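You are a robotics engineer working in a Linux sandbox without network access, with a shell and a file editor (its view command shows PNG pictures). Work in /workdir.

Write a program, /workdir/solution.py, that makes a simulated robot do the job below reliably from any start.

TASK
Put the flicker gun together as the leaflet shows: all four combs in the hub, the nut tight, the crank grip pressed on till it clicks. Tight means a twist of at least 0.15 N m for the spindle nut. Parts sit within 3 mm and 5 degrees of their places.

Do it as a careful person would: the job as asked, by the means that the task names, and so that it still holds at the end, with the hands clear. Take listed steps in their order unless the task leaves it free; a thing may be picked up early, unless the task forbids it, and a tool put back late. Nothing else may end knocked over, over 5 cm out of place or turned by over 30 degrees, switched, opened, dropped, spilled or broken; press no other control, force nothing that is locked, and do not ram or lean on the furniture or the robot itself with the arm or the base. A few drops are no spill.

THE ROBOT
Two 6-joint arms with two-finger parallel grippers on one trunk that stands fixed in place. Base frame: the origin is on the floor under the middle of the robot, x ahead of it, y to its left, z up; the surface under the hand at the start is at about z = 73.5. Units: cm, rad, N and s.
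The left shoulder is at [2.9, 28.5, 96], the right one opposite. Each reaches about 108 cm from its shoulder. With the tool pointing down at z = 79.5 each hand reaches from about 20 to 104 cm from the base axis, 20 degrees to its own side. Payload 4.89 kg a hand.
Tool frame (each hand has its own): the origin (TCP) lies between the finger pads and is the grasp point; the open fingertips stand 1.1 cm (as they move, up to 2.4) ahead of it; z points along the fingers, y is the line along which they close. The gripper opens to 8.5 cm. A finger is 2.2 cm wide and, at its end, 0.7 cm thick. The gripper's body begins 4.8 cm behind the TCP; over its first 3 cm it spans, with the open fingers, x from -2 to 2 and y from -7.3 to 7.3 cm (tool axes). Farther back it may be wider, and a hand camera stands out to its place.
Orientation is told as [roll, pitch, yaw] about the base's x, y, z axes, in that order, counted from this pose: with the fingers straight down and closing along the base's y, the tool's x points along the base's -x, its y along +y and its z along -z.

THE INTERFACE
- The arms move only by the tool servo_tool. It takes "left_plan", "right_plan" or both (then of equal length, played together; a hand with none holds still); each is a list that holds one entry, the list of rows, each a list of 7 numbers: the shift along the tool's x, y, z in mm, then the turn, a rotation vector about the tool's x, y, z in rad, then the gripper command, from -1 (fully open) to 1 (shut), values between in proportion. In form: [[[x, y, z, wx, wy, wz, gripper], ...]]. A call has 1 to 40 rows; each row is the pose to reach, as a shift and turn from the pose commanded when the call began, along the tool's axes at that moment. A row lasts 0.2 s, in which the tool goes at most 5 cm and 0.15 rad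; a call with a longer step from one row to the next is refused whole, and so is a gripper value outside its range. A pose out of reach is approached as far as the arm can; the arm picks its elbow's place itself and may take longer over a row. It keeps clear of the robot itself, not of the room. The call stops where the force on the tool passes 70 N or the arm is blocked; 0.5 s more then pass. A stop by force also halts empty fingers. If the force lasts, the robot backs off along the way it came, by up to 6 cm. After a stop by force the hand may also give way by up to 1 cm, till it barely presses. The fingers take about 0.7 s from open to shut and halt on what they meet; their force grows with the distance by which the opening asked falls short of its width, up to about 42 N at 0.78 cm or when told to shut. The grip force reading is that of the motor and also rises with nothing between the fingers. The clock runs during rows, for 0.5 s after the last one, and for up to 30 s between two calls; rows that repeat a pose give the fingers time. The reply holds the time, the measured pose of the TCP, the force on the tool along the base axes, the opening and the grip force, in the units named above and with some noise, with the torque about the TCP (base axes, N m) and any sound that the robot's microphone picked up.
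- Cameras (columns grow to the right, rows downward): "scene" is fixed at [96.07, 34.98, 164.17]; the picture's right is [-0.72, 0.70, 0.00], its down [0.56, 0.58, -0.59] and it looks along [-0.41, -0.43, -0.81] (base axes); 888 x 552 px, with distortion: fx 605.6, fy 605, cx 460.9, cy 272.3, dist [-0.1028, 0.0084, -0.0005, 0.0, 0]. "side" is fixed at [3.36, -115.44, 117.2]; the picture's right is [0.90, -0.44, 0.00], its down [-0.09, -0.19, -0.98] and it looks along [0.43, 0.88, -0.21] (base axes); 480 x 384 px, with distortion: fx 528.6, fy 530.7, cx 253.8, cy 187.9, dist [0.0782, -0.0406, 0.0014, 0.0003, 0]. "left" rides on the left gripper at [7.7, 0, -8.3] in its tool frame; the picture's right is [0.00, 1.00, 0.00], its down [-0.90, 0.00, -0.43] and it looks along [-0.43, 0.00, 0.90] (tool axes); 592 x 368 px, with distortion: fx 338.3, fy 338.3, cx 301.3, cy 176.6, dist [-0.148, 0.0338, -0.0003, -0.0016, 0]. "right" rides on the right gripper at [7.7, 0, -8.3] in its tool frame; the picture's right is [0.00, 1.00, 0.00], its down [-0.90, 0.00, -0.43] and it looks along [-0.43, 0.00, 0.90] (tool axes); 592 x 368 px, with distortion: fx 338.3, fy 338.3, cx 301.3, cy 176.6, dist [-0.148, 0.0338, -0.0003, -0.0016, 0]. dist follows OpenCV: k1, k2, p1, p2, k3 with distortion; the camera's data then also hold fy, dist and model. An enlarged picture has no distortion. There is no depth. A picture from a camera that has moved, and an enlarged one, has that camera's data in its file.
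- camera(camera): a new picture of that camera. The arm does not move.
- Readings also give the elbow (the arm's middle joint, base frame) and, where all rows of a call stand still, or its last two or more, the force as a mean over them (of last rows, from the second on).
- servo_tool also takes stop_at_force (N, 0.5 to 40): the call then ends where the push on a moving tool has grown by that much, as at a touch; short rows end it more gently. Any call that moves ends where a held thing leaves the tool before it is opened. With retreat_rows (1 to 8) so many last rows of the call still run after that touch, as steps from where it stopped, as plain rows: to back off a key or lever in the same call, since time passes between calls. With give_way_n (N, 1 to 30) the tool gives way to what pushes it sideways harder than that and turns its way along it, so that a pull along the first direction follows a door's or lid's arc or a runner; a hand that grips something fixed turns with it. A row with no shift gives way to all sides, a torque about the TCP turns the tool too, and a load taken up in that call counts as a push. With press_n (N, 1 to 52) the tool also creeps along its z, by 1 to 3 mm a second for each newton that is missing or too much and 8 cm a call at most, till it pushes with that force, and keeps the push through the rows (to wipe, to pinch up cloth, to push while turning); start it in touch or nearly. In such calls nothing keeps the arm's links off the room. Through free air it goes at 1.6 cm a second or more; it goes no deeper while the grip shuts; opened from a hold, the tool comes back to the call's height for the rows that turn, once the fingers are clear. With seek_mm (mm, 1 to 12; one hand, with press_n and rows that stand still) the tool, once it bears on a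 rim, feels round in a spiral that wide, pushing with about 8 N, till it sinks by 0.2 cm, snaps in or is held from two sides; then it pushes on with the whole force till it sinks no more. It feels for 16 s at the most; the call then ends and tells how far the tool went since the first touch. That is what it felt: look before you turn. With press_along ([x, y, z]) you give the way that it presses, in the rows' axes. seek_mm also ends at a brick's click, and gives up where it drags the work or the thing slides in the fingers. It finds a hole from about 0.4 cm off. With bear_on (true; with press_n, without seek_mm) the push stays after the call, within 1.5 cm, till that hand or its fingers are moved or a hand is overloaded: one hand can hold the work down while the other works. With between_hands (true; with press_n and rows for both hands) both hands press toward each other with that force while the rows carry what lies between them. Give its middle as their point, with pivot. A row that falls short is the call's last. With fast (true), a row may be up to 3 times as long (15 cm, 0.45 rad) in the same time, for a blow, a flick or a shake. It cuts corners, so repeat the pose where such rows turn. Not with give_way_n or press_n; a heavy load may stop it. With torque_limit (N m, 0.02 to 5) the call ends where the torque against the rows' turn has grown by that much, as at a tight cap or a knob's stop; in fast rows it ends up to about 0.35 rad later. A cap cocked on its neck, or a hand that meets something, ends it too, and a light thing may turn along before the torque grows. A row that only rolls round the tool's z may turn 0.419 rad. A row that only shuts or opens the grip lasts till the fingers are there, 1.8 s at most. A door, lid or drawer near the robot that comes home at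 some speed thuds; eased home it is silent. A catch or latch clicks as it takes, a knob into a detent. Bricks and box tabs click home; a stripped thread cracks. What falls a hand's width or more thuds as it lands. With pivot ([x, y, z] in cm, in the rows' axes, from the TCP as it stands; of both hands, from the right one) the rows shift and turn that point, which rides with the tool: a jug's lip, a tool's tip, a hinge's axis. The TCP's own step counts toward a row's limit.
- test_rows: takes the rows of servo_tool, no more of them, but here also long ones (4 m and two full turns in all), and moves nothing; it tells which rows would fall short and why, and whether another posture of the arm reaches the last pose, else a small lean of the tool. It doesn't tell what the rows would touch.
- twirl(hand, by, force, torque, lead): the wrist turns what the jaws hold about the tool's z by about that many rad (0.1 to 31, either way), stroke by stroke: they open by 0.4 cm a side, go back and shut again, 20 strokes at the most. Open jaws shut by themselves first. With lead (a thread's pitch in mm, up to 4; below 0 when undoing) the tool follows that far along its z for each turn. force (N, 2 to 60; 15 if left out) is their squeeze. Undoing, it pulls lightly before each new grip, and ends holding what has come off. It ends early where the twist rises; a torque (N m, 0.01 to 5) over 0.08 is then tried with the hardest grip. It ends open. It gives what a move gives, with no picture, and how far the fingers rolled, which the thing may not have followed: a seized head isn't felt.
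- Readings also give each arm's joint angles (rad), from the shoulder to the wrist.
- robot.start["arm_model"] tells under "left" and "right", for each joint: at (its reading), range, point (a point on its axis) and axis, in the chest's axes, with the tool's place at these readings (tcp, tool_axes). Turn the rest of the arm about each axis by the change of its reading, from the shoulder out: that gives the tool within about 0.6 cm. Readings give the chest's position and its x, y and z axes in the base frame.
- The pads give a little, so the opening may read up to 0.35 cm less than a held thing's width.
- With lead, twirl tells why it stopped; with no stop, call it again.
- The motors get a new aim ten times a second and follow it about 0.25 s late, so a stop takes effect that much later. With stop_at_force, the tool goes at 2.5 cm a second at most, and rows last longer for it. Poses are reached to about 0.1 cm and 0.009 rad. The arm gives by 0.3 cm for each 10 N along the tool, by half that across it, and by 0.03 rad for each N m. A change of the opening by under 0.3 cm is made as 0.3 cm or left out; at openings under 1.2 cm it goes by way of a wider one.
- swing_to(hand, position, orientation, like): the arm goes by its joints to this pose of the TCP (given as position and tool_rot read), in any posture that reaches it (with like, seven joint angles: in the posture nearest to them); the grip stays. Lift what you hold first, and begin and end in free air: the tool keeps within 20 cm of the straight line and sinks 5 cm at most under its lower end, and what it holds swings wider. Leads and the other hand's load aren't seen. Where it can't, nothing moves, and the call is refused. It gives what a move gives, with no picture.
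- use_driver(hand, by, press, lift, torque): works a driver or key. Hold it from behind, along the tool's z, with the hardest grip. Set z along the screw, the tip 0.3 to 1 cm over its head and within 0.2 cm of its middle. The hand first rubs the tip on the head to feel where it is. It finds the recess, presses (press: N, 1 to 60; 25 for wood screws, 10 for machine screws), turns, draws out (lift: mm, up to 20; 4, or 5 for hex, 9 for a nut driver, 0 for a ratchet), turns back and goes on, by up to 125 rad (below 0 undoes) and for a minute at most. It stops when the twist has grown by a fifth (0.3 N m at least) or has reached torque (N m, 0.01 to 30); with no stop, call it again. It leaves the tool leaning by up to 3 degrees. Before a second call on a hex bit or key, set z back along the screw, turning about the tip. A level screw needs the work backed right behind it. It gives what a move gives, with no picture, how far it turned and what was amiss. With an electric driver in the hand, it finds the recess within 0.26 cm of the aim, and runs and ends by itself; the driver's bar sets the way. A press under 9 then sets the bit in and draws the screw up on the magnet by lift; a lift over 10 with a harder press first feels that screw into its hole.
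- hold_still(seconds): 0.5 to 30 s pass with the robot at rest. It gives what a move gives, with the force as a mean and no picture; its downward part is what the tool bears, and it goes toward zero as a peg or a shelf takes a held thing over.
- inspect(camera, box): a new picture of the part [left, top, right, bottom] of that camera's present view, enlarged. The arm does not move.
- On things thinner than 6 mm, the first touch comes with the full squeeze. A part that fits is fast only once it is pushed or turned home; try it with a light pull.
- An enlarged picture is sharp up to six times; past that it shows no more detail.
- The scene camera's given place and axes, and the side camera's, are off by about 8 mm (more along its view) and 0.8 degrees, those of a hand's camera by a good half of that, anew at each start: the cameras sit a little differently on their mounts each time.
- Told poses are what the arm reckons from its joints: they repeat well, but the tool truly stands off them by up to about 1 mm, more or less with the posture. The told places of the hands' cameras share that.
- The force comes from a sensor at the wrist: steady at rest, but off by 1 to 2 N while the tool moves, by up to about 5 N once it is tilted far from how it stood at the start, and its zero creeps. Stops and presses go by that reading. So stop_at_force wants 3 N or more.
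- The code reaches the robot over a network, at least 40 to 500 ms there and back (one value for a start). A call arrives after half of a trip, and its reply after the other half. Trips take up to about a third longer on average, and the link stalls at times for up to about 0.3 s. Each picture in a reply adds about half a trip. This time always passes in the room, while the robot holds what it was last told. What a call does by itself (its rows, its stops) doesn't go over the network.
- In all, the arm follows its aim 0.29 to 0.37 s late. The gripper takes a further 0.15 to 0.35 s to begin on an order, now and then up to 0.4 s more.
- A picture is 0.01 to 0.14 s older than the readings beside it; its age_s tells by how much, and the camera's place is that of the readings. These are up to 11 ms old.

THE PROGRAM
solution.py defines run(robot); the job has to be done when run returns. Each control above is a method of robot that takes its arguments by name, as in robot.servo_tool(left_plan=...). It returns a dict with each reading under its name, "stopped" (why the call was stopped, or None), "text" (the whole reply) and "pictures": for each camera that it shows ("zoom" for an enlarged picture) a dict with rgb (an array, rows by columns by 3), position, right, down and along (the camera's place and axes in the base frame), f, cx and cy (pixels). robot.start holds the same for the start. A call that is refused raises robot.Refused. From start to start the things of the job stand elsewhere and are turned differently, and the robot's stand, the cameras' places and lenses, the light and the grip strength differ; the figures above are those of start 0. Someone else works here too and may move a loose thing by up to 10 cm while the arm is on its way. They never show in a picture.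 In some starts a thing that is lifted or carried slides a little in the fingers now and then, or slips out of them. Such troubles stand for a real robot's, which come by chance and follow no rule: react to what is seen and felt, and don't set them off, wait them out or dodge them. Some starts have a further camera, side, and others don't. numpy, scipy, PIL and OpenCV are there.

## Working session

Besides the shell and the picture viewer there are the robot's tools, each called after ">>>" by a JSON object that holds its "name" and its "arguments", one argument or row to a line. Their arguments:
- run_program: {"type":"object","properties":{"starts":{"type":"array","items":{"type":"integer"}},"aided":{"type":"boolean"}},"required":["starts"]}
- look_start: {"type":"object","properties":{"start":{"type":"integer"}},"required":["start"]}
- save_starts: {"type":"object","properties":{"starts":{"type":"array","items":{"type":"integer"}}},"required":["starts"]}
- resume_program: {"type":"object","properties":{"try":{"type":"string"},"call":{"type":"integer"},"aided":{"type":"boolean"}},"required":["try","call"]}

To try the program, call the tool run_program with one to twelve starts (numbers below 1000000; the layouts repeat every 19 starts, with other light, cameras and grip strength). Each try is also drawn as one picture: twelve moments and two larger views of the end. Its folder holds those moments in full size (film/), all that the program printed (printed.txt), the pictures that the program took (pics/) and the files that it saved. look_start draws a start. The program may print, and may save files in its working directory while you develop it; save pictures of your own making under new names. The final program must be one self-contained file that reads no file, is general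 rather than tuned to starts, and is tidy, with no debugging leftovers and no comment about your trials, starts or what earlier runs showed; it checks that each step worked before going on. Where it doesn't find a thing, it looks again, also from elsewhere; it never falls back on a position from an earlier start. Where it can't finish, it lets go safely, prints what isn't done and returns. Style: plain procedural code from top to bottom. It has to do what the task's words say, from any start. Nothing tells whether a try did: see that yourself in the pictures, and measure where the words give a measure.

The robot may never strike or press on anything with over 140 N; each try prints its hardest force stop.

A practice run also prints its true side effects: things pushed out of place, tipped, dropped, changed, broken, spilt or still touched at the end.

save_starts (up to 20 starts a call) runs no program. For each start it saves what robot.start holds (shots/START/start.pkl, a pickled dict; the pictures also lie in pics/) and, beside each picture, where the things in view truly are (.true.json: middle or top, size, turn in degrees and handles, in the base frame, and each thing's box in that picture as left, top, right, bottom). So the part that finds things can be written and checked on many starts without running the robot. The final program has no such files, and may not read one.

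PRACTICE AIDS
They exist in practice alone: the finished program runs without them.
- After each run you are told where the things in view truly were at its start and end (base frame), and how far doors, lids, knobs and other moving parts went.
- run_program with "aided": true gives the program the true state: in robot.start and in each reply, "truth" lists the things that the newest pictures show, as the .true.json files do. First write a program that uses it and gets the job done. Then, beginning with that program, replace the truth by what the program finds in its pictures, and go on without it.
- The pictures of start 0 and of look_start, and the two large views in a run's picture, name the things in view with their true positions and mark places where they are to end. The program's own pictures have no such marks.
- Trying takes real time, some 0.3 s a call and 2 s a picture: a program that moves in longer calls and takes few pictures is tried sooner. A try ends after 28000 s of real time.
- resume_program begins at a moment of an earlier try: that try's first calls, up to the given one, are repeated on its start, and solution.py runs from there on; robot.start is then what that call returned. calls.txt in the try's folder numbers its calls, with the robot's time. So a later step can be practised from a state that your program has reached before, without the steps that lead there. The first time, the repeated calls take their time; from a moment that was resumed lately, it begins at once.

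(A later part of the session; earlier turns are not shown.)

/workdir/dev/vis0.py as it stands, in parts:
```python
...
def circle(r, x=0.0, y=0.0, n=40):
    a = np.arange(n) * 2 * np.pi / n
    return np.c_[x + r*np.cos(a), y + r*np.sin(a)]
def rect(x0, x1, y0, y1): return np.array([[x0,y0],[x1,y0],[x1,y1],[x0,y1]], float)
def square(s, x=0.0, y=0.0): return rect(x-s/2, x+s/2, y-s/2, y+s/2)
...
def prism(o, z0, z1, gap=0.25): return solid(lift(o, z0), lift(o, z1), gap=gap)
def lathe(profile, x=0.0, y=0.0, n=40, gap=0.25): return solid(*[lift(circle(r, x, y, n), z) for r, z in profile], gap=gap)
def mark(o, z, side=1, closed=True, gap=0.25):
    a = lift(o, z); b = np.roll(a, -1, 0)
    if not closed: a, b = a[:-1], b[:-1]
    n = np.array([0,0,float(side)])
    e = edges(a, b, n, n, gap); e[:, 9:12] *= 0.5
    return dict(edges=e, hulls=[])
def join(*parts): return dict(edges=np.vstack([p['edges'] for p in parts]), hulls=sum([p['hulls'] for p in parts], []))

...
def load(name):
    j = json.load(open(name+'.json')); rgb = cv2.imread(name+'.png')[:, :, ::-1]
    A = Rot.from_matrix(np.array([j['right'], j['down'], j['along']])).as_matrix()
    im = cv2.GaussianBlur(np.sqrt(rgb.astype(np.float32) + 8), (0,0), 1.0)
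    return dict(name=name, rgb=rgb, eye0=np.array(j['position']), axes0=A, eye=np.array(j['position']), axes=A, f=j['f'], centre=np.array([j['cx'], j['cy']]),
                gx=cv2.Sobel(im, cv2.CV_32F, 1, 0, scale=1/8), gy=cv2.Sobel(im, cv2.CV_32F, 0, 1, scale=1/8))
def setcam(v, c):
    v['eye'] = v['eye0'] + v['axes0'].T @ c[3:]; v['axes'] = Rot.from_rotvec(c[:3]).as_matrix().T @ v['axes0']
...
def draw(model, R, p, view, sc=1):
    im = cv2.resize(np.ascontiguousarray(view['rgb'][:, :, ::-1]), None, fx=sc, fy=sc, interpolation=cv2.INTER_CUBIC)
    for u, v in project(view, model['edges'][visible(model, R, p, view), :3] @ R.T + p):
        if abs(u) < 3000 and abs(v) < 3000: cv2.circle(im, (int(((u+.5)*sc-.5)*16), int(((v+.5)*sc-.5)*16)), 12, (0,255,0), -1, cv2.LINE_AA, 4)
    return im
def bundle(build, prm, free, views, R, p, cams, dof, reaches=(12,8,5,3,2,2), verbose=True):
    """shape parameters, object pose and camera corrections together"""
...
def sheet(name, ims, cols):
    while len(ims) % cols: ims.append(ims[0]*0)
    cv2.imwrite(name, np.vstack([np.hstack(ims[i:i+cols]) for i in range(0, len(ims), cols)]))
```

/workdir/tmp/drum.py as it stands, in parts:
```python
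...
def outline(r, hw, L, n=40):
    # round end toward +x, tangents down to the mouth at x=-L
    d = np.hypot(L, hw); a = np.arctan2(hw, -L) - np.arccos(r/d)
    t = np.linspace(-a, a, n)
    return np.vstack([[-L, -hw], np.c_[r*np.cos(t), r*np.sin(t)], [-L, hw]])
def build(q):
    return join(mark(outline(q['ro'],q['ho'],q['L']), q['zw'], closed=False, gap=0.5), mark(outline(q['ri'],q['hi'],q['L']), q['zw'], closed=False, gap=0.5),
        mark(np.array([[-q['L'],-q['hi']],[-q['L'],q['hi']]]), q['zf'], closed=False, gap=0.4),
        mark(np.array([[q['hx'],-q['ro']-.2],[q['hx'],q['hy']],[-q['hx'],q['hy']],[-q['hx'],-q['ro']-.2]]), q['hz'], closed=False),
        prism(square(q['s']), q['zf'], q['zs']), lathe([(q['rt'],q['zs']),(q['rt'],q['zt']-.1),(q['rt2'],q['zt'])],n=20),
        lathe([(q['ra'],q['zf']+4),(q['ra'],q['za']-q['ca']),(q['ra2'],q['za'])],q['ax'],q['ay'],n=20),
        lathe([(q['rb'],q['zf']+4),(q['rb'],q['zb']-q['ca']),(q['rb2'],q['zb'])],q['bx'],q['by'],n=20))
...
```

View /workdir/tmp/m.png

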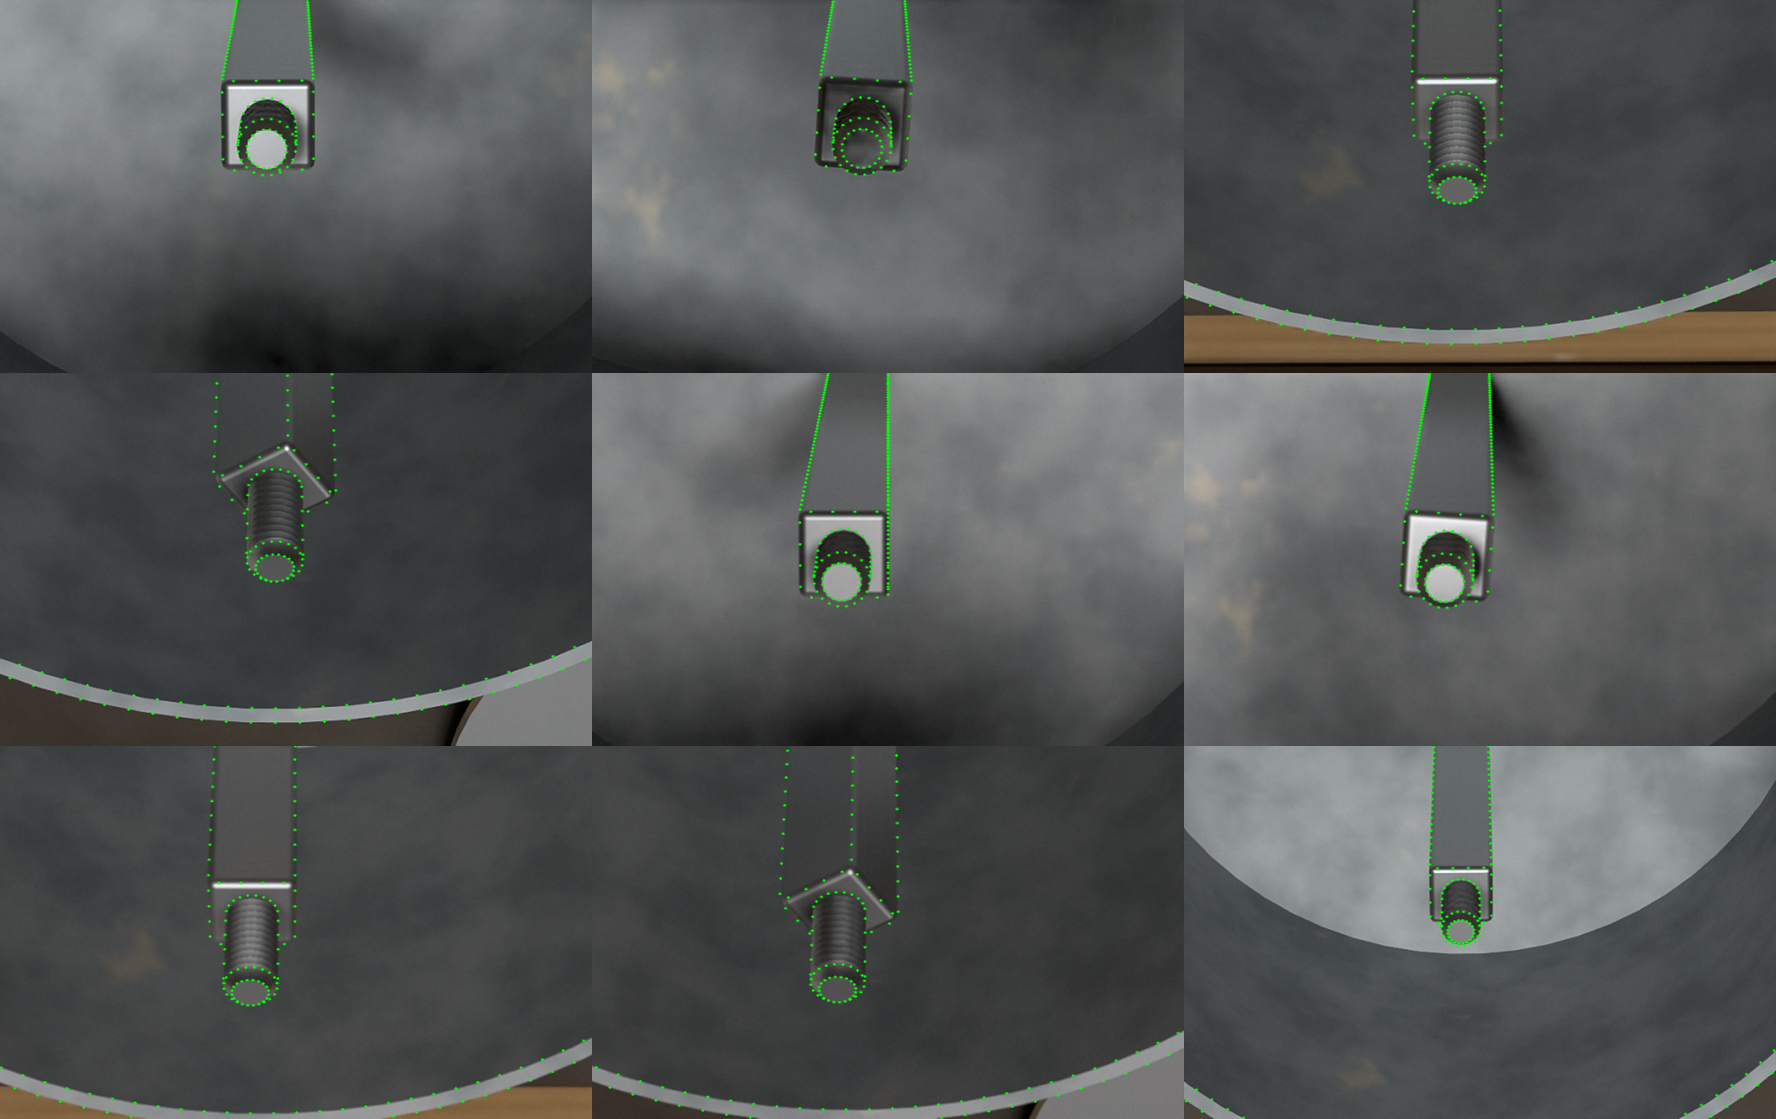

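```bash
cd /workdir; cat > tmp/parts.py <<'E'
import sys; sys.path.insert(0,'/workdir/dev'); sys.path.insert(0,'/workdir/tmp')
from vis0 import *
from drum import outline
import pickle
_,_,_,cams=pickle.load(open('tmp/drum.pkl','rb'))
def V(h,*names):
    o=[]
    for n in names:
        v=load('runs/004_start17/'+n); v['cam']=h; setcam(v,cams[h]); o.append(v)
    return o
def Rz(d): return Rot.from_euler('z',d,degrees=True).as_matrix()
def hub(q):
    r,a,b,w,s=q['r'],q['a'],q['b'],q['w'],q['s']
    slot=np.array([[r,s],[b,s],[b,w],[a,w],[a,-w],[b,-w],[b,-s],[r,-s]])
    return join(lathe([(r,0),(r,q['h'])]),mark(square(q['q']),q['h']),*[mark(slot@Rz(90*k)[:2,:2].T,q['h'],closed=False) for k in range(4)])
def roller(q): return join(lathe([(q['r'],0),(q['r'],8.4)]),mark(circle(q['ri']),8.4))
def comb(q): return join(prism(square(q['s']),0,q['h']),prism(rect(q['s']/2,q['a'],-q['t']/2,q['t']/2),q['z0'],q['z1']),prism(rect(q['a'],q['b'],-q['u']/2,q['u']/2),q['z0'],q['z1']))
def cover(q): return join(prism(outline(q['r'],q['hw'],q['L']),0,q['t'],gap=.5),lathe([(q['rb'],q['t']),(q['rb'],q['h'])]),mark(circle(q['rh']),q['h']),mark(circle(q['ra'],q['ax'],q['ay'],16),q['t']),mark(circle(q['ra'],q['bx'],q['by'],16),q['t']))
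def crank(q):
    r0,r1,L=q['r0'],q['r1'],q['L']; a=np.arccos((r0-r1)/L)
    t=np.linspace(-a,a,14); u=np.linspace(a,2*np.pi-a,18)
    o=np.vstack([np.c_[L+r1*np.cos(t),r1*np.sin(t)],np.c_[r0*np.cos(u),r0*np.sin(u)]])
    return join(prism(o,0,q['t']),lathe([(q['rb'],q['t']),(q['rb'],q['h'])]),mark(square(q['q']),q['h']),lathe([(q['rp'],q['t']),(q['rp'],q['hp']-q['c']),(q['rp2'],q['hp'])],q['Lp'],0,n=20))
def nut(q): return join(lathe([(q['r'],0),(q['r'],q['h']-.1),(q['r2'],q['h'])]),mark(circle(q['ri']),q['h']))
def grip(q): return lathe([(q['r0'],0),(q['r1'],q['z1']),(q['r2'],q['z2']),(q['r3'],q['z3']),(q['r4'],q['z4'])])
ims=[]
def go(name,build,prm,free,views,R,p,dof='Yxy',first=(25,15,10,6)):
    print('---',name)
    _,R,p,_=bundle(build,prm,[],views,R,np.array(p,float),cams,dof,first,verbose=False)
    prm,R,p,_=bundle(build,prm,free,views,R,p,cams,dof,(10,8,6,4,3,3))
    for v in views: ims.append(draw(build(prm),R,p,v))
    return prm,R,p
if __name__=='__main__':
    q=dict(r=2.45,a=1.05,b=1.97,w=.46,s=.19,h=8.4,q=1.08)
    go('hub',hub,q,list(q),V('right','hub_top','hub_obl'),Rz(4),[54.2,-33.1,74.4])
    q=dict(r=.9,ri=.36); go('roller',roller,q,list(q),V('right','roller_top','grip_o2'),Rz(0),[56,-21,74.4])
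    q=dict(s=.78,h=8.4,a=1.9,b=5.0,t=.2,u=.12,z0=.1,z1=8.3); go('comb',comb,q,['s','a','b','t','u','z0','z1'],V('right','comb_top','comb_o1'),Rz(-90),[67,-9.5,74.4],'RPYxy')
    q=dict(r=7.9,hw=5.6,L=11,t=.3,rb=1.7,h=1.7,rh=.75,ra=.38,ax=-6.1,ay=3.4,bx=-9.2,by=-3.8); go('cover',cover,q,[k for k in q if k!='t'],V('left','cover_top','cover_o'),Rz(249),[66.6,33.5,75.2],'RPYxyz')
    q=dict(r0=1.3,r1=1.0,L=6.2,Lp=6.2,t=.8,rb=1.3,h=1.5,q=1.08,rp=.38,rp2=.25,c=.2,hp=2.2); go('crank',crank,q,list(q),V('left','crank_top','crank_o'),Rz(-104),[51.3,52.1,74.4])
    R=Rot.from_euler('ZY',[-5,-43],degrees=True).as_matrix()
    q=dict(r=1.35,r2=1.25,h=1.3,ri=.31); go('nut',nut,q,list(q),V('left','nut_top','nut_o'),R,np.array([45.4,6.6,74.8])-R[:,2]*.6,'RPYxyz',(40,30,20,10))
    R=Rot.from_euler('ZY',[219,82],degrees=True).as_matrix()
    q=dict(r0=1,r1=1,r2=1.42,r3=1.52,r4=1.05,z1=1.4,z2=3,z3=4.2,z4=4.9); go('grip',grip,q,list(q),V('right','grip_top','grip_o1','grip_o2'),R,np.array([58.8,-25.5,75.8])-R[:,2]*2.45,'RPYxyz')
    sheet('tmp/m.png',ims,3)
E
time python3 tmp/parts.py
```

```text
--- hub
0.23/0.96 0.32/0.98
{'r': 2.501, 'a': 1.058, 'b': 1.983, 'w': 0.463, 's': 0.186, 'h': 8.374, 'q': 1.107}
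p [ 54.175 -33.144  74.4  ] rpy [0.   0.   3.38]
--- roller
0.13/1.00 1.70/0.90
{'r': 0.905, 'ri': 0.358}
p [ 55.986 -21.045  74.4  ] rpy [  0.     0.   -32.71]
--- comb
0.18/0.89 0.34/0.70
{'s': 0.736, 'h': 8.4, 'a': 1.786, 'b': 4.876, 't': 0.191, 'u': 0.215, 'z0': 0.176, 'z1': 8.167}
p [66.97  -9.486 74.4  ] rpy [ -0.12   2.34 -89.44]
--- cover
0.14/1.00 0.12/0.97
{'r': 7.91, 'hw': 5.605, 'L': 10.983, 't': 0.3, 'rb': 1.691, 'h': 1.685, 'rh': 0.766, 'ra': 0.383, 'ax': -6.085, 'ay': 3.401, 'bx': -9.178, 'by': -3.806}
p [66.454 33.488 75.215] rpy [-7.0000e-02 -1.3000e-01 -1.1068e+02]
--- crank
0.24/1.00 0.45/0.94
{'r0': 1.386, 'r1': 1.088, 'L': 6.197, 'Lp': 6.185, 't': 1.008, 'rb': 1.335, 'h': 1.796, 'q': 1.089, 'rp': 0.398, 'rp2': 0.255, 'c': 0.525, 'hp': 2.22}
p [51.24  52.086 74.4  ] rpy [   0.      0.   -103.82]
--- nut
0.48/0.90 0.74/0.87
{'r': 1.335, 'r2': 1.253, 'h': 1.226, 'ri': 0.336}
p [45.782  6.599 74.308] rpy [ 34.38 -28.73 -44.82]
--- grip
0.47/0.70 0.37/0.64 0.56/0.60
{'r0': 1.039, 'r1': 1.862, 'r2': 1.475, 'r3': 1.549, 'r4': 1.12, 'z1': 3.043, 'z2': 3.133, 'z3': 4.325, 'z4': 4.917}
p [ 60.684 -23.959  75.536] rpy [-48.27  79.78 169.9 ]
real	0m2.489s
user	0m2.556s
sys	0m0.099s
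```

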